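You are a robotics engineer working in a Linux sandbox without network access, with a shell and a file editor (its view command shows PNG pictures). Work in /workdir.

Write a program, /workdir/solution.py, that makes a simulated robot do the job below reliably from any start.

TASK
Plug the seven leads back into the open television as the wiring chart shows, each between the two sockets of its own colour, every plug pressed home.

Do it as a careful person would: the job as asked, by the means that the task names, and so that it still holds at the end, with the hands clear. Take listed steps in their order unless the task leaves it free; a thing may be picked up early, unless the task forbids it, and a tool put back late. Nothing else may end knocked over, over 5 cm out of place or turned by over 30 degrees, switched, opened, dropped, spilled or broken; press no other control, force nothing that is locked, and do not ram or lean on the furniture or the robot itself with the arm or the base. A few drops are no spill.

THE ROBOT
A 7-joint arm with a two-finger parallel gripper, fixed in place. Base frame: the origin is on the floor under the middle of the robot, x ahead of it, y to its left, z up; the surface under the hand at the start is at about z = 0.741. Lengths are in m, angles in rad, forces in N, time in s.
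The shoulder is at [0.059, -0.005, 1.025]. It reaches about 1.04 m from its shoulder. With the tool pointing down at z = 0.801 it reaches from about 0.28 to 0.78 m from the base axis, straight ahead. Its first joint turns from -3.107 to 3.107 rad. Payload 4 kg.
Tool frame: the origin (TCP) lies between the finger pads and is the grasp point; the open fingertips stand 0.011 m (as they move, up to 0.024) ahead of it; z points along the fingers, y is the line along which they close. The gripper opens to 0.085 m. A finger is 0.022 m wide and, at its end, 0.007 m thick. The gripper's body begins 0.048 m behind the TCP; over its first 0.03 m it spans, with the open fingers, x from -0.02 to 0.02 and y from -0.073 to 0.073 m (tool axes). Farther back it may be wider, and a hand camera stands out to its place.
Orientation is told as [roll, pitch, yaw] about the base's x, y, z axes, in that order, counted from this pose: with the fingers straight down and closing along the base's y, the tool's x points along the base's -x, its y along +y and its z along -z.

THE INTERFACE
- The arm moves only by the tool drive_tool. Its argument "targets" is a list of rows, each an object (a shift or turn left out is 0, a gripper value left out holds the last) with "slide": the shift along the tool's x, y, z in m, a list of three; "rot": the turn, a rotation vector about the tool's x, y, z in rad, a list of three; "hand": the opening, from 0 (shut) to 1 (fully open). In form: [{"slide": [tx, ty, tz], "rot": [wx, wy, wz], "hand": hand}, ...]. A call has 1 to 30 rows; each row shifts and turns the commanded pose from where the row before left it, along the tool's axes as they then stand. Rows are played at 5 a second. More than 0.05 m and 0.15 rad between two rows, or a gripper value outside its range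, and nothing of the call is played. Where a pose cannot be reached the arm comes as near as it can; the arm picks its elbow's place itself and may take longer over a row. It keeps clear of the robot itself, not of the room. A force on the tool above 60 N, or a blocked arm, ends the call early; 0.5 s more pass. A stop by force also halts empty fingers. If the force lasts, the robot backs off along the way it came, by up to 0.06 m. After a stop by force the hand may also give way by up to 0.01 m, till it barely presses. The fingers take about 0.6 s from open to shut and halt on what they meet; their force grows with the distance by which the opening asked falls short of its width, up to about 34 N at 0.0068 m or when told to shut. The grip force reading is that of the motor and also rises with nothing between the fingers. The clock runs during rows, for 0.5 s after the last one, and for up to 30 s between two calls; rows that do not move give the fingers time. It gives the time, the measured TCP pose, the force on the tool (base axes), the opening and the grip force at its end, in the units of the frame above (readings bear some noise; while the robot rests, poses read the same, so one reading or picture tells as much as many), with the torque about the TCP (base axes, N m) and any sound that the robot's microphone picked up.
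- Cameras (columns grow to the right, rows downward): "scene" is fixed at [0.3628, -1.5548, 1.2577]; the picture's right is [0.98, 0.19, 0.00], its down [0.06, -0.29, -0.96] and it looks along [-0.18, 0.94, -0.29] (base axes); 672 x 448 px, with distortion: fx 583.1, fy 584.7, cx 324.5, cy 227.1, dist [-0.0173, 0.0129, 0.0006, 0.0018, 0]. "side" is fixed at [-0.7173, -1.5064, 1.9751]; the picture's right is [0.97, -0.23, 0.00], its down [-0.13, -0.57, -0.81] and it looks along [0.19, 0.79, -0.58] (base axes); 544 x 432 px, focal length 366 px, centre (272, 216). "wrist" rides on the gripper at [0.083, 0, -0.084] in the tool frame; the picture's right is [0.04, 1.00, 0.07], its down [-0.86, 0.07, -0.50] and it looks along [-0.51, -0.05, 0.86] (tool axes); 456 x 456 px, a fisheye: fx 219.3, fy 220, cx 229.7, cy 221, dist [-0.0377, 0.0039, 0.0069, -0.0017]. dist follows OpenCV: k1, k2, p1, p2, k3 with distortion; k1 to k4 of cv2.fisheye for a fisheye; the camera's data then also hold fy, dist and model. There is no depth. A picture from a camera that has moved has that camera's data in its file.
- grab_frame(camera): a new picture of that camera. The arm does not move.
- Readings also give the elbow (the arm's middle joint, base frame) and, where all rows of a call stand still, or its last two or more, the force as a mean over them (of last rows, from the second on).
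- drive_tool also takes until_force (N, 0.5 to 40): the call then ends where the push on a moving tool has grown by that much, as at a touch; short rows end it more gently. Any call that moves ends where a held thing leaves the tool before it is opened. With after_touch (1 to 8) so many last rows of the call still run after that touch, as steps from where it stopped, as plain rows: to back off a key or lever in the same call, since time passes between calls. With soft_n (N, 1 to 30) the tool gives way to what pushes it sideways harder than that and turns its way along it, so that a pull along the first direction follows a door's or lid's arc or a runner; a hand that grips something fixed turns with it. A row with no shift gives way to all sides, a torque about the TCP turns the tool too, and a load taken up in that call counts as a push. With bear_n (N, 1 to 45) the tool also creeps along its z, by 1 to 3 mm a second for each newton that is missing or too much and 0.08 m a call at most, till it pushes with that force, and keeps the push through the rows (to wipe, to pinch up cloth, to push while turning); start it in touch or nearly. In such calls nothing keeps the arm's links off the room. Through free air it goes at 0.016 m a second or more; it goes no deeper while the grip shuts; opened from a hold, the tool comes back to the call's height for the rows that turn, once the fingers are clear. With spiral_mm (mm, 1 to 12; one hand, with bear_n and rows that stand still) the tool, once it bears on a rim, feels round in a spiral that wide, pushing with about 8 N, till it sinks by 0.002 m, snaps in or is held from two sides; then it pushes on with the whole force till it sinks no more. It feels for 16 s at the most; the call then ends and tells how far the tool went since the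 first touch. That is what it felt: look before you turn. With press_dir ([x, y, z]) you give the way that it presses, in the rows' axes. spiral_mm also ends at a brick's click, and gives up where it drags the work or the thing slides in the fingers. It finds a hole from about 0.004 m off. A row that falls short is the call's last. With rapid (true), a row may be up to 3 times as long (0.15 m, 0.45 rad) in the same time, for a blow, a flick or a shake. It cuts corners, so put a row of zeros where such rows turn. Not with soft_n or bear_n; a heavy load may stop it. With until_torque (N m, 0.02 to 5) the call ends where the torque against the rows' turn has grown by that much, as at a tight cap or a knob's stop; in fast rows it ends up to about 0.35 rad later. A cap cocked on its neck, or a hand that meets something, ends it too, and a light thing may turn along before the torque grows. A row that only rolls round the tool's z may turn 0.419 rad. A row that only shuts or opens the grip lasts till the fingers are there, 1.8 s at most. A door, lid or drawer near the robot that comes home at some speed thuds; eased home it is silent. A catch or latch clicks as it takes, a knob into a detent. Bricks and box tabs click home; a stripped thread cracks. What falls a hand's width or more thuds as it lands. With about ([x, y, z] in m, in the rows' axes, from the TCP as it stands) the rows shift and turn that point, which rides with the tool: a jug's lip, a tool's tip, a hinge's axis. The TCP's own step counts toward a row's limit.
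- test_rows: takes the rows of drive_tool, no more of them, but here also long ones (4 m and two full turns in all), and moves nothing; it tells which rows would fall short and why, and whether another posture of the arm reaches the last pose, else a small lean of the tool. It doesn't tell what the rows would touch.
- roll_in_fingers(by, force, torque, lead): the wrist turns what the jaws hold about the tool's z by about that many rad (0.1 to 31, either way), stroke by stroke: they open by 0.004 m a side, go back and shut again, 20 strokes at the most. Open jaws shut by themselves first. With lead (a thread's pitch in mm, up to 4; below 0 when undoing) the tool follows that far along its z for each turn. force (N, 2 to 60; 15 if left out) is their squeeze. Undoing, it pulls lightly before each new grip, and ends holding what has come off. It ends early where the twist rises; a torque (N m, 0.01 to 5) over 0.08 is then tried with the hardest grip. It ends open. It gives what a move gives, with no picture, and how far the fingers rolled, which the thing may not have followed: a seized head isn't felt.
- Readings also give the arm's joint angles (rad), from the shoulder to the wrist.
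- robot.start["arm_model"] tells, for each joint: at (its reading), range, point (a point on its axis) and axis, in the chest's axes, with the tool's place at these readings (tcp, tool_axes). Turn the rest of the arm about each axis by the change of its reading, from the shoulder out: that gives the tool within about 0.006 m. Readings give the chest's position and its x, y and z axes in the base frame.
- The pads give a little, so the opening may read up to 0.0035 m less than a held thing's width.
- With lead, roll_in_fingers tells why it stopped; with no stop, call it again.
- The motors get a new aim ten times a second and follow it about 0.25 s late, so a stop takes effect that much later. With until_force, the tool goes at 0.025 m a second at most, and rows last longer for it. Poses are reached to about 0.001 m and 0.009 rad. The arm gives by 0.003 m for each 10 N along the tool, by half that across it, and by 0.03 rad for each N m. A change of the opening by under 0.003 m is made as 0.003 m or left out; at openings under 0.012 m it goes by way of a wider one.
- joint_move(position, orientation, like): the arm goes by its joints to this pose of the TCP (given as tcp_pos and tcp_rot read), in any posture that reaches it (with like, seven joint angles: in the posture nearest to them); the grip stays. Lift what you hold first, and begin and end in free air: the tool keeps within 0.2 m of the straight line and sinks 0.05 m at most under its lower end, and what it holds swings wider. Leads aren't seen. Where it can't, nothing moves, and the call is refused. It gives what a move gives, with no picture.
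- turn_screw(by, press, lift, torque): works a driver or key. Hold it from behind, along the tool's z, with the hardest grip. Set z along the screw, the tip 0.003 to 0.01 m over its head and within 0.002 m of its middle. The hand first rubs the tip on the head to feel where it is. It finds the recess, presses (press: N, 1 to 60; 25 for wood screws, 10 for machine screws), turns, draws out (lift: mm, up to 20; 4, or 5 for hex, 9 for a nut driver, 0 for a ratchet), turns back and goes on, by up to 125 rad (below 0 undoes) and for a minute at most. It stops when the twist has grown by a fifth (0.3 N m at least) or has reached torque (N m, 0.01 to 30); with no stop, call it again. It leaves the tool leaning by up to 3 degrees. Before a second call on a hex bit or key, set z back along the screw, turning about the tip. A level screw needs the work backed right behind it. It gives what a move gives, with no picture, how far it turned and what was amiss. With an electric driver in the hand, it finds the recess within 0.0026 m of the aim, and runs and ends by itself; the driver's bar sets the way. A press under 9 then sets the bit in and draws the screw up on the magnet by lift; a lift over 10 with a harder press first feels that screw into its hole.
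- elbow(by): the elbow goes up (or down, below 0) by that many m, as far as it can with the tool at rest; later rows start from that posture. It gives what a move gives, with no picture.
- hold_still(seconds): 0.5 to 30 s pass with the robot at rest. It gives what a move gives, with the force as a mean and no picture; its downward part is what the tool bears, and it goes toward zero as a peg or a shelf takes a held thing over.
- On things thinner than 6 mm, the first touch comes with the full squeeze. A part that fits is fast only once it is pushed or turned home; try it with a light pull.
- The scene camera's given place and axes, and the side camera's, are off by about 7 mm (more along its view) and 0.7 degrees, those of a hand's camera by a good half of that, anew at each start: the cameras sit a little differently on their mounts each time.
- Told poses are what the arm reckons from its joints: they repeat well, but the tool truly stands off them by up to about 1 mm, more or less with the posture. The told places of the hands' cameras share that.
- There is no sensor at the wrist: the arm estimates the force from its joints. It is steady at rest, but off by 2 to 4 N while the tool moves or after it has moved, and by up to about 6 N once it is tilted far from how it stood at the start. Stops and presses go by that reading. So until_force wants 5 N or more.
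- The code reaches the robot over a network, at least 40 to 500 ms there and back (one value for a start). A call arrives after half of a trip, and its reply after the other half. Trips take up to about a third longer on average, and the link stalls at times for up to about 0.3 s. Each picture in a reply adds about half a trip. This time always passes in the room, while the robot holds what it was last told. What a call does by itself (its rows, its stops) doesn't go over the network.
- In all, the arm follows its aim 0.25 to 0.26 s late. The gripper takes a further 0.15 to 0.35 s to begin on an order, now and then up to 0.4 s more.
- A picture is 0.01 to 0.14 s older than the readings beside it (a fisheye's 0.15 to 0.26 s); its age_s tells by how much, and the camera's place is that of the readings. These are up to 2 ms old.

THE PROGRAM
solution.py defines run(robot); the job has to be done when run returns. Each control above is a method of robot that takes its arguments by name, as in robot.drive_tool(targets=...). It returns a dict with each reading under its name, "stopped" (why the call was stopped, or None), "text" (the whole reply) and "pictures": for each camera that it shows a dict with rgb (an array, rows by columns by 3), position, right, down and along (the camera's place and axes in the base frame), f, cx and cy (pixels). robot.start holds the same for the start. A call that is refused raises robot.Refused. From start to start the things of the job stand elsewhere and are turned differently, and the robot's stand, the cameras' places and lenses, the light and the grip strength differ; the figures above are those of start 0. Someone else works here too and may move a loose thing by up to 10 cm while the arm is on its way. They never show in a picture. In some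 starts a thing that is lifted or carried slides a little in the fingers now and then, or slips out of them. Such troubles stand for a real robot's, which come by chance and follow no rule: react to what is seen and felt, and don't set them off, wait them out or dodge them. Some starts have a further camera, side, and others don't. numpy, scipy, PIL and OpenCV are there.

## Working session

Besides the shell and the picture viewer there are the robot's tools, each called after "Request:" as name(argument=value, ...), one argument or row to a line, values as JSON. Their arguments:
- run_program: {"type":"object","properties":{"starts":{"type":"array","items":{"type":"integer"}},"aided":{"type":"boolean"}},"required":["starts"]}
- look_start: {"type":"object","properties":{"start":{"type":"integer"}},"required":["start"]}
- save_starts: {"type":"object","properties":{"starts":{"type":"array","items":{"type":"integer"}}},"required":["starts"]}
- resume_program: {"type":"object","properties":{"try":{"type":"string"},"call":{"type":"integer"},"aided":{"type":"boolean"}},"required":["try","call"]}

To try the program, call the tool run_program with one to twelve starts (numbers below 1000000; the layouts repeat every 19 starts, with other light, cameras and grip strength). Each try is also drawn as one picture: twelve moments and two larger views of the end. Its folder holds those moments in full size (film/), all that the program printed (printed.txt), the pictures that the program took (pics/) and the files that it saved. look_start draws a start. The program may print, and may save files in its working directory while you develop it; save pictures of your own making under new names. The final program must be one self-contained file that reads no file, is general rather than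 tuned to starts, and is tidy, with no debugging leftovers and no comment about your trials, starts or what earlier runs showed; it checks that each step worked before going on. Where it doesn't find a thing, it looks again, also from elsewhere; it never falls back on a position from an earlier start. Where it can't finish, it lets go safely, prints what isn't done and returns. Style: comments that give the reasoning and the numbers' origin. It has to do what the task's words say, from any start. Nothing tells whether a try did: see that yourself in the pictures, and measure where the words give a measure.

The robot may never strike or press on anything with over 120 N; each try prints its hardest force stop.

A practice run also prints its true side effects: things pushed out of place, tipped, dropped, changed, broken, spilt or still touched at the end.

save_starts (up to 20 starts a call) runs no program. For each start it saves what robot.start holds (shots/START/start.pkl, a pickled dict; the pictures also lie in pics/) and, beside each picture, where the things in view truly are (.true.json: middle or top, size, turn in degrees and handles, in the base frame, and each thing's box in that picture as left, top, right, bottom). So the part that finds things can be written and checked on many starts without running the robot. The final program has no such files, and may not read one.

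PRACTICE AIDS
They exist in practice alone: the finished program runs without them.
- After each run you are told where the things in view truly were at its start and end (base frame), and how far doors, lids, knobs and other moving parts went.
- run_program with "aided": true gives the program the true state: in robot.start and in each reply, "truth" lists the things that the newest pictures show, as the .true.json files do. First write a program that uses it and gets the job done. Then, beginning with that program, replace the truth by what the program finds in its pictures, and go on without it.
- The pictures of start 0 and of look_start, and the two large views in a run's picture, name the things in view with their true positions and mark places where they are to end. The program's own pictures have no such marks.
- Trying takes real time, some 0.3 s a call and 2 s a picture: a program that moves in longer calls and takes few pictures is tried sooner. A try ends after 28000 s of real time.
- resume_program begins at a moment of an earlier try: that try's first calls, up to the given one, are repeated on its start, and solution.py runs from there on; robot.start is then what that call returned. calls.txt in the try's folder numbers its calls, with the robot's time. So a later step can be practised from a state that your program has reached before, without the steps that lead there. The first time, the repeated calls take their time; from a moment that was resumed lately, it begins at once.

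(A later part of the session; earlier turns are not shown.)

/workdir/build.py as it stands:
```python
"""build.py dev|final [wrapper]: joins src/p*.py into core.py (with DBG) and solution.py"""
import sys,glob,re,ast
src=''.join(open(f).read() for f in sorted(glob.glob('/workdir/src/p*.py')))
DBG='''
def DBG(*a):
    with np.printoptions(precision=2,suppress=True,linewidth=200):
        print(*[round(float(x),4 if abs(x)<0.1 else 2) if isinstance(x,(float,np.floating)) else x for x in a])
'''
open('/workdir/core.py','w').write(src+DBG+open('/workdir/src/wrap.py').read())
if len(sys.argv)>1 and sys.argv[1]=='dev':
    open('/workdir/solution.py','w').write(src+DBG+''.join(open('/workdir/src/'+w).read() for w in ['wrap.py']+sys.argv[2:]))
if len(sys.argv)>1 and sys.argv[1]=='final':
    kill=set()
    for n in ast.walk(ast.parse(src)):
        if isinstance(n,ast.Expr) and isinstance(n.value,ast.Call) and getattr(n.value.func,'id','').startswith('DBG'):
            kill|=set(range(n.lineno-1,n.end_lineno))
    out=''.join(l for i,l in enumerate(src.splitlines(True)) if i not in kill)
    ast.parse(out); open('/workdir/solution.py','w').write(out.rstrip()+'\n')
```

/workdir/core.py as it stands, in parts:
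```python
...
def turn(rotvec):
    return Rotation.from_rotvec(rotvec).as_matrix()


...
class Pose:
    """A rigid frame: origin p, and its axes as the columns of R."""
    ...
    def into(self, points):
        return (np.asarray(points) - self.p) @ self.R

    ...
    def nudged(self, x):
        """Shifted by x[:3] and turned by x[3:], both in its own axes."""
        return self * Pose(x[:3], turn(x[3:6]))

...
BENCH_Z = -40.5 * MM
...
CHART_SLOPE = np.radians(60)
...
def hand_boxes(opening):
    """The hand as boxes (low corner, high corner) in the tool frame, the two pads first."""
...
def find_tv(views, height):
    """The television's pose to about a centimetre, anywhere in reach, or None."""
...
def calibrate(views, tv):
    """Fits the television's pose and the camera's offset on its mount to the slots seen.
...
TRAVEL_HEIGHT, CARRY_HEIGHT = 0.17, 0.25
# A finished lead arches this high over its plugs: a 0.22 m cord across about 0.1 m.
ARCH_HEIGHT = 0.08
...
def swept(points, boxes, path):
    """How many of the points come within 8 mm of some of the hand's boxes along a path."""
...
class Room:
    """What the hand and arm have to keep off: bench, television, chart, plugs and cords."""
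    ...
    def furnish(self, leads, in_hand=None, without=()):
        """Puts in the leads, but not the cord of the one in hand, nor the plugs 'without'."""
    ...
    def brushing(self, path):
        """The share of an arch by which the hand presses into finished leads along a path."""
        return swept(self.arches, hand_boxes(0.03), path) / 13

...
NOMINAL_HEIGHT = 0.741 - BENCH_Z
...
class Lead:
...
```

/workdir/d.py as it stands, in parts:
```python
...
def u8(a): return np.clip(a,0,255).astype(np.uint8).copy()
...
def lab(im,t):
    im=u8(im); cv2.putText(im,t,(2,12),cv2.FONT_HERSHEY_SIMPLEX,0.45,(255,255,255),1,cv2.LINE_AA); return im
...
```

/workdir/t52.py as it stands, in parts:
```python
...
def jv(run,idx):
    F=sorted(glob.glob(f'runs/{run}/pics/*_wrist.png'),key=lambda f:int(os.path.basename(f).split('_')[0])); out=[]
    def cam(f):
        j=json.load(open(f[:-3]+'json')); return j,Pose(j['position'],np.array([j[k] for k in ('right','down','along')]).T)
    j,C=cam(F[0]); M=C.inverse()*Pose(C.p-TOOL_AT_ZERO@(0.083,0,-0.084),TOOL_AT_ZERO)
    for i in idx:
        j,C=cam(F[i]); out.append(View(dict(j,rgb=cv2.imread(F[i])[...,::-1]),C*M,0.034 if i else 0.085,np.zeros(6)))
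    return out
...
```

```bash
cd /workdir; export OMP_NUM_THREADS=1 OPENBLAS_NUM_THREADS=1; cat > t69.py <<'E'
from t52 import *
run='034_start139'
V=jv(run,range(146)); tv,m=calibrate(V[2:8],find_tv(V[:2],NOMINAL_HEIGHT))
for v in V: v.camera=v.told.nudged(m)
room=Room(tv,tv*Pose((0.3,0,BENCH_Z),turn((0,-CHART_SLOPE,0))))
leads=[Lead(str(k),[2*k,2*k+1],None) for k in range(1,6)]
for l in leads: l.seated=list(l.sockets)
room.furnish(leads); ims=[]
for i in range(134,144):
    a,b=V[i].tool,V[i+1].tool
    print(i,(tv.into(a.p)*1e3).round(),'pose',room.brushing([a,a]),[swept(room.fans,hand_boxes(0.03)[k:],[a,a]) for k in (0,2,4)],'move',room.brushing([a,b]),[swept(room.fans,hand_boxes(0.03)[k:],[a,b]) for k in (0,2,4)])
for i in (128,131,137,138,139,140):
    im=u8(V[i].rgb); ims.append(lab(im,str(i)))
cv2.imwrite('v/m.png',np.vstack([np.hstack(ims[:3]),np.hstack(ims[3:])])[...,::-1])
E
python3 t69.py
```

```text
134 [-148.  295.  191.] pose 0.0 [np.int64(0), np.int64(0), np.int64(0)] move 0.0 [np.int64(0), np.int64(0), np.int64(0)]
135 [-146. -273.  193.] pose 0.0 [np.int64(0), np.int64(0), np.int64(0)] move 0.0 [np.int64(0), np.int64(0), np.int64(0)]
136 [  70. -289.  193.] pose 0.0 [np.int64(0), np.int64(0), np.int64(0)] move 1.0 [np.int64(81), np.int64(59), np.int64(37)]
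137 [113. 172.  54.] pose 0.0 [np.int64(19), np.int64(19), np.int64(16)] move 0.46153846153846156 [np.int64(42), np.int64(39), np.int64(32)]
138 [-30. 213.  53.] pose 0.0 [np.int64(0), np.int64(0), np.int64(0)] move 0.0 [np.int64(0), np.int64(0), np.int64(0)]
139 [ 25. 351.  33.] pose 0.0 [np.int64(0), np.int64(0), np.int64(0)] move 0.0 [np.int64(0), np.int64(0), np.int64(0)]
140 [ 89. 278.   2.] pose 0.0 [np.int64(0), np.int64(0), np.int64(0)] move 0.0 [np.int64(0), np.int64(0), np.int64(0)]
141 [ 88. 277.  -2.] pose 0.0 [np.int64(0), np.int64(0), np.int64(0)] move 0.0 [np.int64(0), np.int64(0), np.int64(0)]
142 [ 88. 278.  -2.] pose 0.0 [np.int64(0), np.int64(0), np.int64(0)] move 0.0 [np.int64(0), np.int64(0), np.int64(0)]
143 [ 88. 278.  -2.] pose 0.0 [np.int64(0), np.int64(0), np.int64(0)] move 0.0 [np.int64(0), np.int64(0), np.int64(0)]
```

View /workdir/v/m.png

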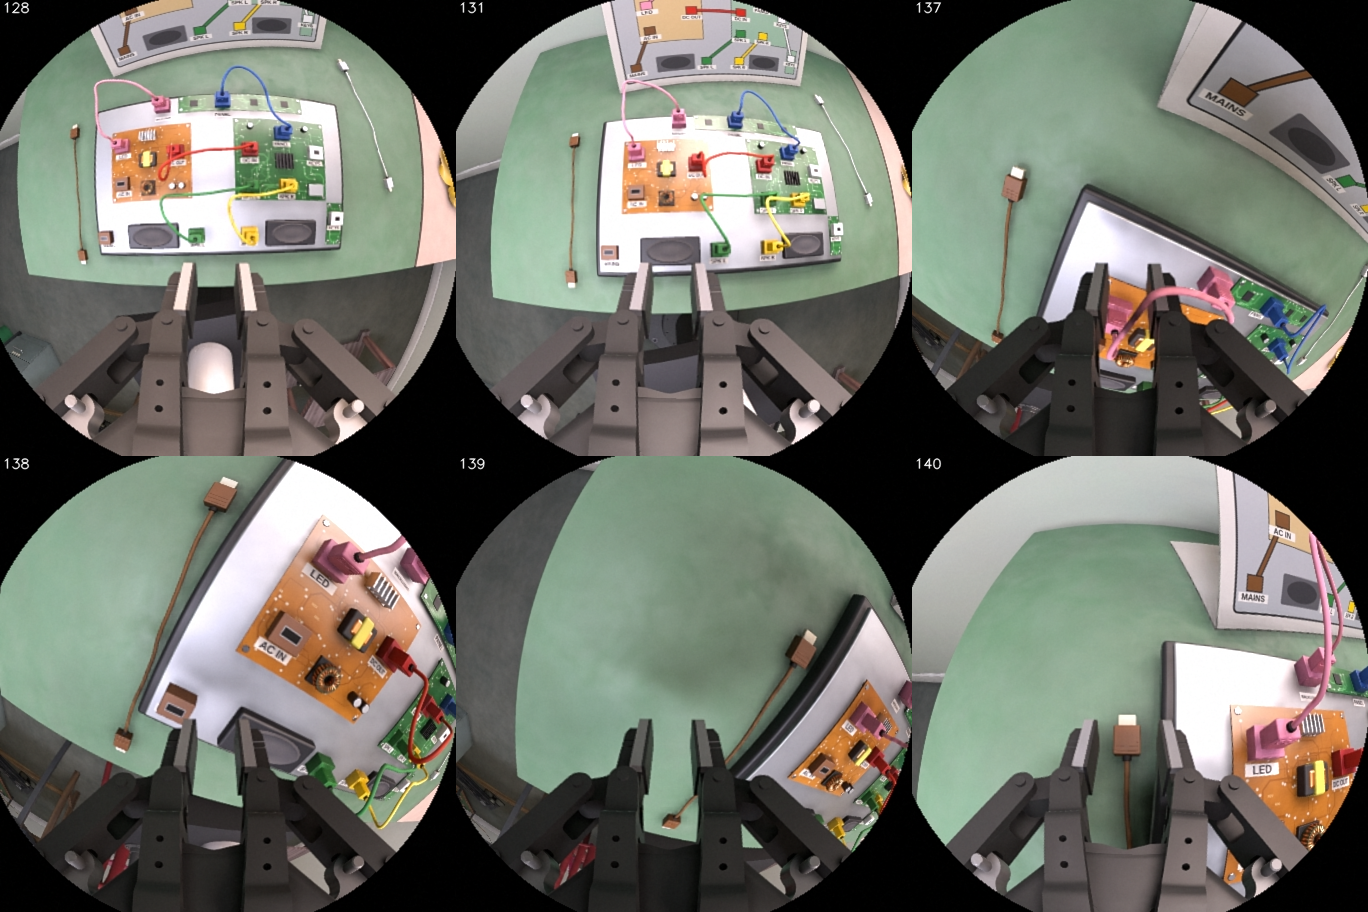

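```bash
cd /workdir; cp -r src src_v10; python3 build.py dev; python3 -c "import ast;ast.parse(open('solution.py').read())"
```

```text
(no output)
```

Request:
run_program(
  starts=[131,138,139,112,120,118,142,143,144,146],
)

```text
start 131: the program ran to its end; ended at 2710 s after 1489 calls; force stops 0; side effects: none; picture: runs/035_start131/film.png
truly, at the start (base frame, m): brown lead middle [0.58, 0.085, 0.749]; brown plug middle [0.464, 0.134, 0.752], turned -114.0 degrees; brown plug middle [0.696, 0.038, 0.752], turned -115.0 degrees; pink lead middle [0.6, 0.18, 0.75]; pink plug middle [0.477, 0.171, 0.752], turned -92.0 degrees; pink plug middle [0.716, 0.219, 0.752], turned -64.0 degrees; red lead middle [0.649, 0.175, 0.749]; red plug middle [0.521, 0.214, 0.752], turned -106.0 degrees; red plug middle [0.777, 0.139, 0.752], turned -105.0 degrees; blue lead middle [0.413, -0.548, 0.749]; blue plug middle [0.288, -0.51, 0.752], turned -106.0 degrees; blue plug middle [0.539, -0.584, 0.752], turned -106.0 degrees; green lead middle [0.535, 0.28, 0.749]; green plug middle [0.401, 0.278, 0.752], turned -88.0 degrees; green plug middle [0.668, 0.286, 0.752], turned -88.0 degrees; yellow lead middle [0.507, -0.411, 0.749]
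truly, at the end (base frame, m): brown lead middle [0.448, 0.045, 0.855]; brown plug middle [0.421, 0.08, 0.792], turned -105.0 degrees; brown plug middle [0.495, 0.02, 0.792], turned -104.0 degrees; pink lead middle [0.574, -0.019, 0.844]; pink plug middle [0.599, -0.075, 0.792], turned -104.0 degrees; pink plug middle [0.555, 0.005, 0.792], turned -105.0 degrees; red lead middle [0.515, -0.13, 0.843]; red plug middle [0.514, -0.077, 0.793], turned 76.0 degrees; red plug middle [0.487, -0.185, 0.792], turned -103.0 degrees; blue lead middle [0.527, -0.207, 0.855]; blue plug middle [0.576, -0.168, 0.792], turned -103.0 degrees; blue plug middle [0.502, -0.242, 0.792], turned -102.0 degrees; green lead middle [0.429, -0.093, 0.83]; green plug middle [0.383, -0.073, 0.792], turned 73.0 degrees; green plug middle [0.434, -0.17, 0.792], turned -104.0 degrees; yellow lead middle [0.379, -0.186, 0.855]
                                                                                                                                                                                                                                                                                                                                                                                                                                                                                                                                                                                                                                                                                                                                                                                                                                                                                                                                                                                                                                                                                                                                                                                                                                                                                                                                                                                                                                                                                                                                                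                                                                                                                                                                                                                                                                                                                                                                                                                                                                                                                                                                                                                                                                                                                                                                                                                                                                                                                                                                                                                                                  .

start 138: the program ran to its end; ended at 7895 s after 4265 calls; force stops 0; side effects: none; picture: runs/035_start138/film.png
truly, at the start (base frame, m): brown lead middle [0.568, 0.212, 0.741]; brown plug middle [0.446, 0.245, 0.746], turned -105.0 degrees; brown plug middle [0.689, 0.178, 0.744], turned -106.0 degrees; pink lead middle [0.6, 0.36, 0.741]; pink plug middle [0.479, 0.334, 0.744], turned -77.0 degrees; pink plug middle [0.721, 0.388, 0.744], turned -77.0 degrees; red lead middle [0.488, 0.251, 0.741]; red plug middle [0.354, 0.26, 0.744], turned -93.0 degrees; red plug middle [0.621, 0.245, 0.744], turned -93.0 degrees; blue lead middle [0.558, -0.439, 0.741]; blue plug middle [0.431, -0.473, 0.744], turned -74.0 degrees; blue plug middle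 [0.683, -0.403, 0.744], turned -74.0 degrees; green lead middle [0.505, 0.386, 0.741]; green plug middle [0.372, 0.376, 0.744], turned -85.0 degrees; green plug middle [0.638, 0.399, 0.744], turned -85.0 degrees; yellow lead middle [0.545, -0.324, 0.741]
truly, at the end (base frame, m): brown lead middle [0.438, 0.152, 0.844]; brown plug middle [0.412, 0.184, 0.785], turned -96.0 degrees; brown plug middle [0.494, 0.134, 0.784], turned -95.0 degrees; pink lead middle [0.61, 0.091, 0.813]; pink plug middle [0.555, 0.127, 0.784], turned 87.0 degrees; pink plug middle [0.61, 0.054, 0.784], turned 86.0 degrees; red lead middle [0.516, -0.033, 0.811]; red plug middle [0.514, -0.07, 0.784], turned -97.0 degrees; red plug middle [0.526, 0.039, 0.784], turned -95.0 degrees; blue lead middle [0.59, -0.086, 0.818]; blue plug middle [0.536, -0.125, 0.784], turned 82.0 degrees; blue plug middle [0.599, -0.04, 0.784], turned 84.0 degrees; green lead middle [0.458, -0.031, 0.797]; green plug middle [0.46, 0.046, 0.779], turned -73.0 degrees; green plug middle [0.47, -0.129, 0.787], turned -64.0 degrees; yellow lead middle [0.436, -0.054, 0.803]
                                                                                                                                                                                                                                                                                                                                                                                                                                                                                                                                                                                                                                                                                                                                                                                                                                                                                                                                                                                                                                                                                                                                                                                                                                                                                                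                                                                                                                                                                                                                                                                                                                                                                                                                                                                                                                                                                                                                                                                                                                                                                                                                                                                                                                                                                                                                                                                                                                                                                                                                                                                                                  .

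start 139: the program ran to its end; ended at 5542 s after 3221 calls; force stops 0; side effects: none; picture: runs/035_start139/film.png
truly, at the start (base frame, m): brown lead middle [0.458, 0.172, 0.743]; brown plug middle [0.334, 0.194, 0.746], turned -100.0 degrees; brown plug middle [0.582, 0.152, 0.746], turned -100.0 degrees; pink lead middle [0.544, 0.243, 0.744]; pink plug middle [0.429, 0.29, 0.746], turned -112.0 degrees; pink plug middle [0.659, 0.197, 0.747], turned -112.0 degrees; red lead middle [0.574, 0.212, 0.743]; red plug middle [0.443, 0.189, 0.746], turned -79.0 degrees; red plug middle [0.705, 0.238, 0.746], turned -79.0 degrees; blue lead middle [0.365, -0.505, 0.743]; blue plug middle [0.49, -0.545, 0.746], turned -108.0 degrees; green lead middle [0.474, 0.297, 0.743]; green plug middle [0.342, 0.319, 0.746], turned -99.0 degrees; green plug middle [0.607, 0.277, 0.746], turned -99.0 degrees; yellow lead middle [0.433, -0.36, 0.743]; yellow plug middle [0.309, -0.341, 0.746], turned -98.0 degrees
truly, at the end (base frame, m): brown lead middle [0.386, 0.075, 0.848]; brown plug middle [0.361, 0.108, 0.787], turned -103.0 degrees; brown plug middle [0.438, 0.052, 0.787], turned -101.0 degrees; pink lead middle [0.521, 0.025, 0.834]; pink plug middle [0.546, -0.038, 0.787], turned 76.0 degrees; pink plug middle [0.498, 0.04, 0.787], turned -104.0 degrees; red lead middle [0.444, -0.075, 0.836]; red plug middle [0.46, -0.045, 0.787], turned 79.0 degrees; red plug middle [0.439, -0.151, 0.787], turned -102.0 degrees; blue lead middle [0.516, -0.175, 0.816]; blue plug middle [0.456, -0.209, 0.786], turned 77.0 degrees; blue plug middle [0.527, -0.131, 0.787], turned 77.0 degrees; green lead middle [0.375, -0.065, 0.832]; green plug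 middle [0.33, -0.046, 0.787], turned 76.0 degrees; green plug middle [0.385, -0.141, 0.787], turned -101.0 degrees; yellow lead middle [0.353, -0.133, 0.831]
                                                                                                                                                                                                                                                                                                                                                                                                                                                                                                                                                                                                                                                                                                                                                                                                                                                                                                                                                                                                                                                                                                                                                                                                                                                                                                                                                                                                                                                                                                                                                                                                                                                                                                                                                                                                                                                                                                                                                                                                                                                                                                                                                                                                                                                                                                                                 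                                                                                                                                                                                                                                                                 .

start 112: the program ran to its end; ended at 1901 s after 960 calls; force stops 0; side effects: none; picture: runs/035_start112/film.png
truly, at the start (base frame, m): brown lead middle [0.58, 0.085, 0.748]; brown plug middle [0.464, 0.134, 0.751], turned -114.0 degrees; brown plug middle [0.696, 0.038, 0.751], turned -115.0 degrees; pink lead middle [0.6, 0.18, 0.749]; pink plug middle [0.477, 0.171, 0.751], turned -92.0 degrees; pink plug middle [0.716, 0.219, 0.751], turned -64.0 degrees; red lead middle [0.649, 0.176, 0.748]; red plug middle [0.521, 0.214, 0.751], turned -106.0 degrees; red plug middle [0.777, 0.139, 0.751], turned -105.0 degrees; blue lead middle [0.413, -0.548, 0.748]; blue plug middle [0.288, -0.51, 0.751], turned -106.0 degrees; blue plug middle [0.539, -0.584, 0.751], turned -106.0 degrees; green lead middle [0.535, 0.281, 0.748]; green plug middle [0.401, 0.278, 0.751], turned -88.0 degrees; green plug middle [0.668, 0.286, 0.751], turned -88.0 degrees; yellow lead middle [0.507, -0.411, 0.748]
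truly, at the end (base frame, m): brown lead middle [0.484, 0.051, 0.822]; brown plug middle [0.495, 0.019, 0.791], turned -103.0 degrees; brown plug middle [0.421, 0.079, 0.791], turned -102.0 degrees; pink lead middle [0.566, -0.015, 0.838]; pink plug middle [0.599, -0.075, 0.791], turned 75.0 degrees; pink plug middle [0.555, 0.004, 0.791], turned -104.0 degrees; red lead middle [0.512, -0.133, 0.832]; red plug middle [0.487, -0.185, 0.791], turned 75.0 degrees; red plug middle [0.514, -0.078, 0.791], turned -103.0 degrees; blue lead middle [0.524, -0.208, 0.855]; blue plug middle [0.576, -0.168, 0.791], turned -103.0 degrees; blue plug middle [0.502, -0.241, 0.791], turned -104.0 degrees; green lead middle [0.393, -0.115, 0.85]; green plug middle [0.383, -0.073, 0.791], turned 79.0 degrees; green plug middle [0.434, -0.172, 0.791], turned -104.0 degrees; yellow lead middle [0.377, -0.187, 0.852]
                                                                                                                                                                                                                                                                                                                                                                                                                                                                                                                                                                                                                                                                                                                                                                                                                                                                                                                                                                                                                                                                                                                                                                                                                                                                                                                                                                                                                                                                                                                                              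                                                                                                                                                                                                                                                                                                                                                                                                                                                                                                                                                                                                                                                                                                                                                                                                                                                                                                                                                                                                                                                    .

start 120: the program ran to its end; ended at 2354 s after 1316 calls; force stops 0; side effects: none; picture: runs/035_start120/film.png
truly, at the start (base frame, m): brown lead middle [0.458, 0.172, 0.749]; brown plug middle [0.334, 0.194, 0.752], turned -100.0 degrees; brown plug middle [0.582, 0.152, 0.752], turned -100.0 degrees; pink lead middle [0.544, 0.243, 0.75]; pink plug middle [0.429, 0.29, 0.752], turned -112.0 degrees; pink plug middle [0.659, 0.197, 0.752], turned -112.0 degrees; red lead middle [0.574, 0.212, 0.749]; red plug middle [0.443, 0.189, 0.752], turned -79.0 degrees; red plug middle [0.705, 0.238, 0.752], turned -79.0 degrees; blue lead middle [0.365, -0.505, 0.749]; blue plug middle [0.241, -0.463, 0.752], turned -108.0 degrees; blue plug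 middle [0.49, -0.545, 0.752], turned -108.0 degrees; green lead middle [0.474, 0.297, 0.749]; green plug middle [0.342, 0.319, 0.752], turned -99.0 degrees; green plug middle [0.607, 0.277, 0.752], turned -99.0 degrees; yellow lead middle [0.433, -0.36, 0.749]
truly, at the end (base frame, m): brown lead middle [0.423, 0.085, 0.819]; brown plug middle [0.36, 0.108, 0.792], turned 80.0 degrees; brown plug middle [0.436, 0.052, 0.792], turned 81.0 degrees; pink lead middle [0.51, 0.024, 0.835]; pink plug middle [0.545, -0.037, 0.792], turned 78.0 degrees; pink plug middle [0.497, 0.04, 0.792], turned -102.0 degrees; red lead middle [0.433, -0.08, 0.843]; red plug middle [0.46, -0.045, 0.792], turned 79.0 degrees; red plug middle [0.438, -0.152, 0.792], turned -103.0 degrees; blue lead middle [0.516, -0.174, 0.825]; blue plug middle [0.456, -0.209, 0.792], turned 77.0 degrees; blue plug middle [0.526, -0.131, 0.792], turned 77.0 degrees; green lead middle [0.371, -0.064, 0.838]; green plug middle [0.329, -0.046, 0.792], turned 76.0 degrees; green plug middle [0.384, -0.141, 0.792], turned -101.0 degrees; yellow lead middle [0.353, -0.134, 0.837]
                                                                                                                                                                                                                                                                                                                                                                                                                                                                                                                                                                                                                                                                                                                                                                                                                                                                                                                                                                                                                                                                                                                                                                                                                                                                                     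                                                                                                                                                                                                                                                                                                                                                                                                                                                                                                                                                                                                                                                                                                                                                                                                                                                                                                                                                                                                                                                                                                                                                                                                                                                                                                             .

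start 118: the program ran to its end; ended at 1880 s after 1037 calls; force stops 0; side effects: none; picture: runs/035_start118/film.png
truly, at the start (base frame, m): brown lead middle [0.581, -0.021, 0.752]; brown plug middle [0.486, 0.059, 0.754], turned -127.0 degrees; brown plug middle [0.68, -0.098, 0.753], turned -129.0 degrees; pink lead middle [0.578, 0.134, 0.75]; pink plug middle [0.455, 0.148, 0.753], turned -96.0 degrees; pink plug middle [0.702, 0.123, 0.753], turned -96.0 degrees; red lead middle [0.514, 0.101, 0.75]; red plug middle [0.388, 0.143, 0.753], turned -108.0 degrees; red plug middle [0.642, 0.062, 0.753], turned -108.0 degrees; blue lead middle [0.39, -0.598, 0.75]; blue plug middle [0.26, -0.611, 0.753], turned -84.0 degrees; blue plug middle [0.52, -0.583, 0.753], turned -84.0 degrees; green lead middle [0.555, 0.193, 0.75]; green plug middle [0.422, 0.213, 0.753], turned -98.0 degrees; green plug middle [0.687, 0.177, 0.753], turned -98.0 degrees; yellow lead middle [0.53, -0.498, 0.75]
truly, at the end (base frame, m): brown lead middle [0.447, -0.05, 0.843]; brown plug middle [0.435, -0.006, 0.793], turned 77.0 degrees; brown plug middle [0.509, -0.065, 0.793], turned 77.0 degrees; pink lead middle [0.618, -0.115, 0.844]; pink plug middle [0.57, -0.079, 0.794], turned -103.0 degrees; pink plug middle [0.615, -0.159, 0.793], turned 78.0 degrees; red lead middle [0.512, -0.244, 0.815]; red plug middle [0.504, -0.27, 0.794], turned 77.0 degrees; red plug middle [0.53, -0.162, 0.794], turned -101.0 degrees; blue lead middle [0.544, -0.291, 0.856]; blue plug middle [0.593, -0.251, 0.794], turned -103.0 degrees; blue plug middle [0.52, -0.326, 0.794], turned -103.0 degrees; green lead middle [0.405, -0.208, 0.841]; green plug middle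 [0.451, -0.257, 0.794], turned 79.0 degrees; green plug middle [0.399, -0.159, 0.793], turned -100.0 degrees; yellow lead middle [0.398, -0.295, 0.847]
                                                                                                                                                                                                                                                                                                                                                                                                                                                                                                                                                                                                                                                                                                                                                                                                                                                                                                                                                                                                                                                                                                                                                                                                                                                                                                                                                                                                                                                                                                                                                                                                                                                                                                                                                                                                                                                                                                                                                                                                                                                                                                                                                                                                                                                                                                                                       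                                                                                                                                                                                                                                                           .

start 142: the program ran to its end; ended at 1741 s after 908 calls; force stops 0; side effects: none; picture: runs/035_start142/film.png
truly, at the start (base frame, m): brown lead middle [0.59, 0.213, 0.745]; brown plug middle [0.464, 0.224, 0.748], turned -95.0 degrees; brown plug middle [0.715, 0.204, 0.748], turned -95.0 degrees; pink lead middle [0.525, 0.29, 0.745]; pink plug middle [0.4, 0.291, 0.748], turned -90.0 degrees; pink plug middle [0.649, 0.29, 0.748], turned -90.0 degrees; red lead middle [0.629, 0.274, 0.746]; red plug middle [0.495, 0.28, 0.75], turned -92.0 degrees; blue lead middle [0.519, -0.45, 0.745]; blue plug middle [0.392, -0.418, 0.748], turned -103.0 degrees; blue plug middle [0.647, -0.479, 0.748], turned -103.0 degrees; green lead middle [0.63, 0.336, 0.745]; green plug middle [0.497, 0.332, 0.748], turned -88.0 degrees; green plug middle [0.764, 0.343, 0.748], turned -88.0 degrees; yellow lead middle [0.628, -0.302, 0.745]; yellow plug middle [0.505, -0.327, 0.748], turned -78.0 degrees
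truly, at the end (base frame, m): brown lead middle [0.482, 0.104, 0.85]; brown plug middle [0.447, 0.135, 0.788], turned -91.0 degrees; brown plug middle [0.533, 0.096, 0.788], turned -90.0 degrees; pink lead middle [0.632, 0.052, 0.85]; pink plug middle [0.657, 0.029, 0.788], turned 89.0 degrees; pink plug middle [0.595, 0.096, 0.788], turned 89.0 degrees; red lead middle [0.571, -0.06, 0.852]; red plug middle [0.575, -0.105, 0.788], turned 88.0 degrees; red plug middle [0.575, 0.006, 0.788], turned 88.0 degrees; blue lead middle [0.619, -0.103, 0.806]; blue plug middle [0.657, -0.066, 0.789], turned -91.0 degrees; blue plug middle [0.603, -0.156, 0.788], turned 92.0 degrees; green lead middle [0.464, -0.062, 0.846]; green plug middle [0.447, -0.021, 0.788], turned 93.0 degrees; green plug middle [0.52, -0.105, 0.788], turned -90.0 degrees; yellow lead middle [0.486, -0.148, 0.847]
                                                                                                                                                                                                                                                                                                                                                                                                                                                                                                                                                                                                                                                                                                                                                                                                                                                                                                                                                                                                                                                                                                                                                                                                                                                                                                                                                                                                                                                                                                                                                              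                                                                                                                                                                                                                                                                                                                                                                                                                                                                                                                                                                                                                                                                                                                                                                                                                                                                                                                                                                                                                                    .

start 143: the program ran to its end; ended at 2538 s after 1248 calls; force stops 0; side effects: none; picture: runs/035_start143/film.png
truly, at the start (base frame, m): brown lead middle [0.448, 0.239, 0.745]; brown plug middle [0.322, 0.233, 0.748], turned -87.0 degrees; brown plug middle [0.574, 0.247, 0.748], turned -87.0 degrees; pink lead middle [0.548, 0.367, 0.745]; pink plug middle [0.431, 0.328, 0.748], turned -71.0 degrees; pink plug middle [0.666, 0.408, 0.748], turned -71.0 degrees; red lead middle [0.536, 0.274, 0.745]; red plug middle [0.404, 0.254, 0.748], turned -81.0 degrees; red plug middle [0.668, 0.296, 0.748], turned -81.0 degrees; blue lead middle [0.488, -0.406, 0.745]; blue plug middle [0.357, -0.409, 0.748], turned -88.0 degrees; blue plug middle [0.619,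 -0.4, 0.748], turned -88.0 degrees; green lead middle [0.543, 0.439, 0.745]; green plug middle [0.411, 0.424, 0.748], turned -83.0 degrees; green plug middle [0.676, 0.456, 0.748], turned -83.0 degrees; yellow lead middle [0.526, -0.297, 0.746]
truly, at the end (base frame, m): brown lead middle [0.356, 0.108, 0.838]; brown plug middle [0.421, 0.112, 0.788], turned 101.0 degrees; brown plug middle [0.33, 0.138, 0.788], turned -80.0 degrees; pink lead middle [0.511, 0.107, 0.842]; pink plug middle [0.555, 0.067, 0.788], turned -80.0 degrees; pink plug middle [0.482, 0.122, 0.788], turned -81.0 degrees; red lead middle [0.468, -0.007, 0.838]; red plug middle [0.478, 0.03, 0.788], turned 100.0 degrees; red plug middle [0.496, -0.078, 0.788], turned -82.0 degrees; blue lead middle [0.543, -0.093, 0.845]; blue plug middle [0.57, -0.027, 0.788], turned 101.0 degrees; blue plug middle [0.532, -0.124, 0.788], turned -80.0 degrees; green lead middle [0.379, -0.049, 0.804]; green plug middle [0.356, -0.017, 0.789], turned -81.0 degrees; green plug middle [0.441, -0.087, 0.788], turned -83.0 degrees; yellow lead middle [0.408, -0.093, 0.836]
                                                                                                                                                                                                                                                                                                                                                                                                                                                                                                                                                                                                                                                                                                                                                                                                                                                                                                                                                                                                                                                                                                                                                                                                                                                                                                 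                                                                                                                                                                                                                                                                                                                                                                                                                                                                                                                                                                                                                                                                                                                                                                                                                                                                                                                                                                                                                                                                                                                                                                                                                                                                                                 .

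start 144: the program ran to its end; ended at 1976 s after 999 calls; force stops 0; side effects: none; picture: runs/035_start144/film.png
truly, at the start (base frame, m): brown lead middle [0.499, 0.324, 0.744]; brown plug middle [0.373, 0.331, 0.747], turned -93.0 degrees; brown plug middle [0.625, 0.319, 0.747], turned -93.0 degrees; pink lead middle [0.434, 0.41, 0.744]; pink plug middle [0.311, 0.39, 0.747], turned -80.0 degrees; pink plug middle [0.556, 0.43, 0.749], turned -81.0 degrees; red lead middle [0.527, 0.395, 0.745]; red plug middle [0.394, 0.404, 0.751], turned -94.0 degrees; red plug middle [0.661, 0.388, 0.747], turned -94.0 degrees; blue lead middle [0.499, -0.354, 0.744]; blue plug middle [0.371, -0.384, 0.747], turned -77.0 degrees; blue plug middle [0.626, -0.323, 0.747], turned -77.0 degrees; green lead middle [0.508, 0.441, 0.744]; green plug middle [0.374, 0.452, 0.747], turned -94.0 degrees; green plug middle [0.641, 0.434, 0.747], turned -94.0 degrees; yellow lead middle [0.643, -0.177, 0.744]
truly, at the end (base frame, m): brown lead middle [0.494, 0.237, 0.823]; brown plug middle [0.429, 0.242, 0.787], turned 95.0 degrees; brown plug middle [0.517, 0.207, 0.787], turned 95.0 degrees; pink lead middle [0.606, 0.188, 0.848]; pink plug middle [0.645, 0.148, 0.787], turned -86.0 degrees; pink plug middle [0.579, 0.211, 0.787], turned -88.0 degrees; red lead middle [0.561, 0.051, 0.85]; red plug middle [0.571, 0.011, 0.788], turned 92.0 degrees; red plug middle [0.565, 0.119, 0.787], turned 92.0 degrees; blue lead middle [0.618, -0.003, 0.848]; blue plug middle [0.651, 0.053, 0.787], turned -86.0 degrees; blue plug middle [0.602, -0.04, 0.787], turned -85.0 degrees; green lead middle [0.459, 0.047, 0.846]; green plug middle [0.438, 0.086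, 0.787], turned 95.0 degrees; green plug middle [0.516, 0.007, 0.787], turned -86.0 degrees; yellow lead middle [0.459, -0.04, 0.837]
                                                                                                                                                                                                                                                                                                                                                                                                                                                                                                                                                                                                                                                                                                                                                                                                                                                                                                                                                                                                                                                                                                                                                                                                                                                                                                                                                                                                                                                                                                                                                                                                                                                                                                                                                                                                                                                                                                                                                                                                                                                                                                                                                                                                                                                                                                                                                         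                                                                                                                                                                                                                                         .

start 146: the program ran to its end; ended at 2710 s after 1385 calls; force stops 0; side effects: none; picture: runs/035_start146/film.png
truly, at the start (base frame, m): brown lead middle [0.582, 0.124, 0.735]; brown plug middle [0.456, 0.133, 0.738], turned -94.0 degrees; brown plug middle [0.708, 0.117, 0.738], turned -94.0 degrees; pink lead middle [0.728, 0.217, 0.735]; pink plug middle [0.604, 0.218, 0.738], turned -90.0 degrees; pink plug middle [0.852, 0.218, 0.738], turned -90.0 degrees; red lead middle [0.678, 0.164, 0.735]; red plug middle [0.545, 0.151, 0.738], turned -82.0 degrees; red plug middle [0.811, 0.177, 0.738], turned -84.0 degrees; blue lead middle [0.616, -0.467, 0.735]; blue plug middle [0.49, -0.432, 0.738], turned -108.0 degrees; blue plug middle [0.745, -0.479, 0.738], turned -88.0 degrees; green lead middle [0.734, 0.145, 0.735]; green plug middle [0.6, 0.144, 0.738], turned -88.0 degrees; green plug middle [0.868, 0.146, 0.738], turned -90.0 degrees; yellow lead middle [0.55, -0.453, 0.737]
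truly, at the end (base frame, m): brown lead middle [0.635, 0.043, 0.823]; brown plug middle [0.645, -0.005, 0.779], turned -105.0 degrees; brown plug middle [0.572, 0.056, 0.779], turned -107.0 degrees; pink lead middle [0.711, -0.048, 0.807]; pink plug middle [0.747, -0.103, 0.778], turned -102.0 degrees; pink plug middle [0.704, -0.022, 0.778], turned 77.0 degrees; red lead middle [0.631, -0.162, 0.799]; red plug middle [0.633, -0.209, 0.779], turned -107.0 degrees; red plug middle [0.662, -0.104, 0.778], turned -106.0 degrees; blue lead middle [0.696, -0.235, 0.826]; blue plug middle [0.646, -0.267, 0.778], turned -106.0 degrees; blue plug middle [0.722, -0.194, 0.778], turned 74.0 degrees; green lead middle [0.532, -0.147, 0.815]; green plug middle [0.531, -0.096, 0.778], turned 78.0 degrees; green plug middle [0.579, -0.195, 0.778], turned 78.0 degrees; yellow lead middle [0.533, -0.195, 0.836]
                                                                                                                                                                                                                                                                                                                                                                                                                                                                                                                                                                                                                                                                                                                                                                                                                                                                                                                                                                                                                                                                                                                                                                                                                                                                                                                                                                                                                                                                                                                                             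                                                                                                                                                                                                                                                                                                                                                                                                                                                                                                                                                                                                                                                                                                                                                                                                                                                                                                                                                                                                                                                     .
```

```bash
cd /workdir; for s in 131 138 139 112 120 118 142 143 144 146; do echo "$s: $(grep -c '^==' runs/035_start$s/printed.txt) $(grep 'lead:\|Not\|All\|blocker' runs/035_start$s/printed.txt | sed 's/ lead//; s/its plug //; s/the //g' | uniq -c | sed -E 's/ +/ /g' | tr '\n' ';')"; done; grep -E '^==|lead:|   plan|snag|carry stop|slots|slot off|tv shift' runs/035_start138/printed.txt | sed -E 's/ +/ /g; s/ real.*//; s/stopped in row[^[]*//' | cut -c1-150 | head -90
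```

```text
131: 22  1 red: lead was held back or lost on way; 1 blocker brown; 1 red: fingers missed it; 1 red: did not snap in; 1 red: slipped in fingers; 1 All sevens are plugged in.;
138: 56  1 green: slipped in fingers; 1 green: fingers missed it; 1 green: slipped in fingers; 1 green: fingers missed it; 1 green: its socket is not to be felt; 1 blocker brown; 1 red: did not snap in; 1 red: fingers missed it; 3 red: slipped in fingers; 2 red: fingers missed it; 1 red: lead was held back or lost on way; 1 pink: slipped in fingers; 1 brown: did not snap in; 1 brown: its socket is not to be felt; 1 white: did not snap in; 1 green: there is no way to take its plug; 1 green: fingers missed it; 2 green: there is no way to take its plug; 1 green: fingers missed it; 3 green: there is no way to take its plug; 1 red: lead was held back or lost on way; 1 red: fingers missed it; 2 green: there is no way to take its plug; 1 Not plugged in at both ends: green;
139: 46  1 blocker brown; 1 red: fingers missed it; 1 white: did not snap in; 1 white: pads did not close flat on its plug; 1 white: sits badly in fingers; 1 white: did not snap in; 1 white: fingers missed it; 1 white: did not snap in; 1 white: fingers missed it; 1 white: did not snap in; 2 white: fingers missed it; 2 white: did not snap in; 1 white: is not where it was expected; 5 white: fingers missed it; 1 white: there is no way to take its plug; 2 white: fingers missed it; 1 Not plugged in at both ends: white;
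112: 17  1 blocker brown; 1 All sevens are plugged in.;
120: 18  1 blocker brown; 1 blue: fingers missed it; 1 brown: did not snap in; 1 All sevens are plugged in.;
118: 16  1 brown: pads did not close flat on its plug; 1 All sevens are plugged in.;
142: 15  1 blocker brown; 1 All sevens are plugged in.;
143: 21  1 green: slipped in fingers; 1 green: sits badly in fingers; 1 green: fingers missed it; 1 All sevens are plugged in.;
144: 16  1 blocker white; 1 blocker brown; 1 All sevens are plugged in.;
146: 23  1 green: sits badly in fingers; 1 blocker brown; 1 All sevens are plugged in.;
== green 0 t 75.8 pic 12 call 40
 tv shift [ 2.9 -0.9 0. ] -0.0055 [-1.19 0.86 -2.07 2.1 1. 1.43 -1.16]
 tv shift [0.08 0.03 0. ] 0.0003 [-0.07 -0.09 0.01 2.13 -0.02 0.79 0.04]
 plan 3.86 plug [ 98 435] socket [-25 -48] w 18 slant 30 g 2.19 tail 0 lean [ 0.5 -0. ] lying [ -71 -245] yaw -0.21 orbit None
 slot off [0. 0. 0.]
== green 1 t 222.2 pic 21 call 99
 tv shift [ 2.39 -0.37 0. ] -0.0034 [-1.49 0.48 -1.88 2.1 0.69 1. -0.75]
 tv shift [-0.1 0.27 0. ] -0.001 [-0.09 -0.08 -0.02 2.13 -0.01 0.8 0.04]
 plan 9.61 plug [ -83 -234] socket [-98 35] w 18 slant -45 g 7.3 tail 0 lean [0.7 0. ] lying None yaw 1.44 orbit -2.12
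 plan 9.7 plug [ -85 -236] socket [-98 35] w 18 slant -29 g 7.3 tail 0 lean [0.5 0.1] lying None yaw 1.55 orbit -2.12
 slot off [0. 0. 0.]
 slot off [0. 0. 0.]
 plan none
green lead: its plug slipped in the fingers
== green 1 t 434.6 pic 32 call 250
 tv shift [-0.03 0.88 0. ] -0.0002 [-0.46 -0.08 -0.36 2.11 -0.06 0.81 0.08]
 plan 11.47 plug [-123 34] GROUND [43 16] w 4 slant 78 g 2.5 tail 0.074 lean [-0. -0.] lying None yaw -2.0 orbit -1.39
== green 1 t 588.5 pic 46 call 311
 tv shift [ 2.67 -4.83 0. ] 0.0004 [ 1.07 0.94 2.28 2.15 2.18 -1.61 -1.83]
 tv shift [0.25 0.48 0. ] -0.0012 [-0.02 -0.09 0.04 2.13 -0.01 0.8 0.02]
 plan 20.4 plug [-19 29] GROUND [30 3] w 4 slant 92 g 2.5 tail 0.094 lean [0. 0.] lying None yaw 0.083 orbit -0.62
== green 1 t 680.8 pic 55 call 349
 tv shift [-0.21 0.23 0. ] 0.0003 [-0.07 -0.09 -0.01 2.13 -0.01 0.8 0.02]
 plan 19.9 plug [ 11 -11] GROUND [92 61] w 12 slant 113 g 0.0 tail 0 lean [0.3 0.3] lying None yaw 2.5 orbit -0.0543
== green 1 t 760.2 pic 64 call 388
 tv shift [0.26 1.36 0. ] -0.0005 [-0.62 -0.08 -0.51 2.11 -0.08 0.8 0.11]
 plan 5.9 plug [0 5] socket [-98 35] w 18 slant -48 g 3.67 tail 0 lean [ 0.7 -0. ] lying None yaw 1.36 orbit 1.01
green lead: the fingers missed it
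== green 1 t 833.2 pic 75 call 429
 tv shift [0.47 1.34 0. ] -0.0 [-0.8 -0.08 -0.66 2.1 -0.11 0.81 0.15]
 plan 5.45 plug [-6 18] socket [-98 35] w 18 slant 42 g 3.99 tail 0 lean [0.7 0. ] lying None yaw 1.25 orbit 0.88
 slot off [0. 0. 0.]
 slot off [0. 0. 0.]
 plan none
green lead: its plug slipped in the fingers
== green 1 t 1007.6 pic 85 call 557
 tv shift [0.16 1.47 0. ] -0.0006 [-0.75 -0.09 -0.62 2.11 -0.11 0.8 0.14]
 tv shift [0.03 0.49 0. ] -0.0001 [-0.07 -0.09 -0.01 2.13 -0.01 0.8 0.03]
 plan 9.22 plug [-112 34] socket [-98 35] w 12 slant -54 g 4.72 tail 0 lean [-0. 0.8] lying None yaw -1.54 orbit 0.0652
green lead: the fingers missed it
== green 1 t 1162.5 pic 104 call 631
 tv shift [0.53 1.68 0. ] -0.0004 [-0.89 -0.1 -0.74 2.11 -0.13 0.8 0.17]
 tv shift [0.21 0.35 0. ] -0.0004 [-0.11 -0.08 -0.04 2.12 -0.02 0.8 0.04]
 plan 10.59 plug [-79 18] GROUND [18 14] w 4 slant 81 g 2.5 tail 0.094 lean [-0. -0.] lying None yaw -0.95 orbit -1.41
== green 1 t 1284.5 pic 113 call 683
 tv shift [0.01 0.64 0. ] -0.0001 [-0.39 -0.08 -0.29 2.12 -0.06 0.8 0.09]
 plan 6.56 plug [-5 -3] socket [-98 35] w 18 slant -45 g 2.98 tail 0 lean [ 0.7 -0. ] lying None yaw 1.55 orbit 1.11
 plan 9.68 plug [ 4 -6] socket [-98 35] w 18 slant -59 g 2.98 tail 0 lean [0.9 0. ] lying None yaw 1.64 orbit 1.26
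 slot off [0. 0. 0.]
 plan 20.91 plug [ 4 -6] GROUND [ 71 -176] w 18 slant -59 g 2.98 tail 0 lean [-0.1 0.6] lying None yaw -0.84 orbit -3.0
green lead: its socket is not to be felt
== yellow 0 t 1424.2 pic 126 call 751
 tv shift [0.01 0.84 0. ] -0.0003 [-0.33 -0.08 -0.23 2.11 -0.05 0.81 0.07]
 plan 9.55 plug [ 219 -284] socket [ -25 -105] w 18 slant 33 g 2.45 tail 0 lean [0.5 0. ] lying [ -86 -259] yaw -0.0547 orbit None
 slot off [ 4.41 -2. -0. ]
== yellow 1 t 1540.9 pic 134 call 805
 tv shift [ 5.39 -4.26 0. ] 0.0014 [ 1.37 0.6 2.12 2.16 2.37 -1.18 -2.15]
 tv shift [-0.24 -1.01 0. ] -0.0007 [ 0.01 -0.09 0.06 2.13 0. 0.8 0.01]
 plan 7.96 plug [ -83 -260] socket [-98 -45] w 18 slant 32 g 4.31 tail 0 lean [0.5 0. ] lying None yaw 1.61 orbit -1.85
 slot off [6.32 1.26 0. ]
 snag [ 0.01 -0.56 -0. ] [-1.9 0.4 3. ] [-0.04 -0.04 0.12]
== red 0 t 1667.6 pic 144 call 868
 tv shift [6.79 5.59 0. ] -0.003 [-1.41 0.57 -1.92 2.1 -2.35 -1.09 2.27]
 tv shift [0.03 0.4 0. ] -0.0002 [-0.07 -0.09 0. 2.13 -0.01 0.8 0.03]
 plan 15.49 plug [-66 260] GROUND [-60 310] w 12 slant -93 g 1.0 tail 0 lean [-0.1 -0. ] lying [188 310] yaw 0.1 orbit None
== red 0 t 1768.1 pic 154 call 911
 tv shift [-0.11 -0.14 0. ] 0.0001 [ 0.18 -0.09 0.22 2.13 0.03 0.8 -0.02]
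 plan 5.36 plug [101 280] socket [30 62] w 18 slant 33 g 2.85 tail 0 lean [0.5 0. ] lying [-16 245] yaw -0.0735 orbit None
 slot off [0. 0. 0.]
== red 1 t 1940.8 pic 171 call 994
 tv shift [ 2.49 -0.62 0. ] -0.0045 [-1.37 0.63 -1.95 2.1 0.84 1.16 -0.93]
 tv shift [0.03 0.32 0. ] -0.0009 [-0.09 -0.09 -0.02 2.13 -0.02 0.79 0.03]
 plan 8.45 plug [-19 234] socket [ 30 -48] w 18 slant 39 g 3.91 tail 0 lean [0.6 0. ] lying None yaw -1.44 orbit -3.45
 slot off [0. 0. 0.]
 slot off [0. 0. 0.]
 slot off [0. 0. 0.]
 plan none
red lead: its plug did not snap in
== red 1 t 2195.8 pic 182 call 1199
 tv shift [0.06 0.03 0. ] -0.0007 [-0.04 -0.08 0.03 2.13 -0.01 0.79 0.04]
 plan 14.41 plug [ -3 -56] GROUND [-49 232] w 4 slant 99 g 1.01 tail 0.034 lean [-0.1 0.1] lying None yaw -2.63 orbit -2.62
red lead: the fingers missed it
== red 1 t 2336.2 pic 199 call 1263
 tv shift [5.49 6.22 0. ] -0.0039 [-1.26 0.79 -2.03 2.11 -2.18 -1.32 2.06]
 tv shift [-0.03 0.27 0. ] -0.0004 [-0.09 -0.09 -0.02 2.13 -0.02 0.8 0.04]
 plan 3.4 plug [ 40 -12] socket [ 30 -48] w 18 slant 18 g 0.59 tail 0 lean [ 0.3 -0. ] lying None yaw -2.29 orbit -0.0491
 plan 2.99 plug [43 1] socket [ 30 -48] w 18 slant 1 g 0.59 tail 0 lean [-0. 0.] lying None yaw 0.83 orbit -0.13
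 slot off [0. 0. 0.]
 plan none
red lead: its plug slipped in the fingers
```

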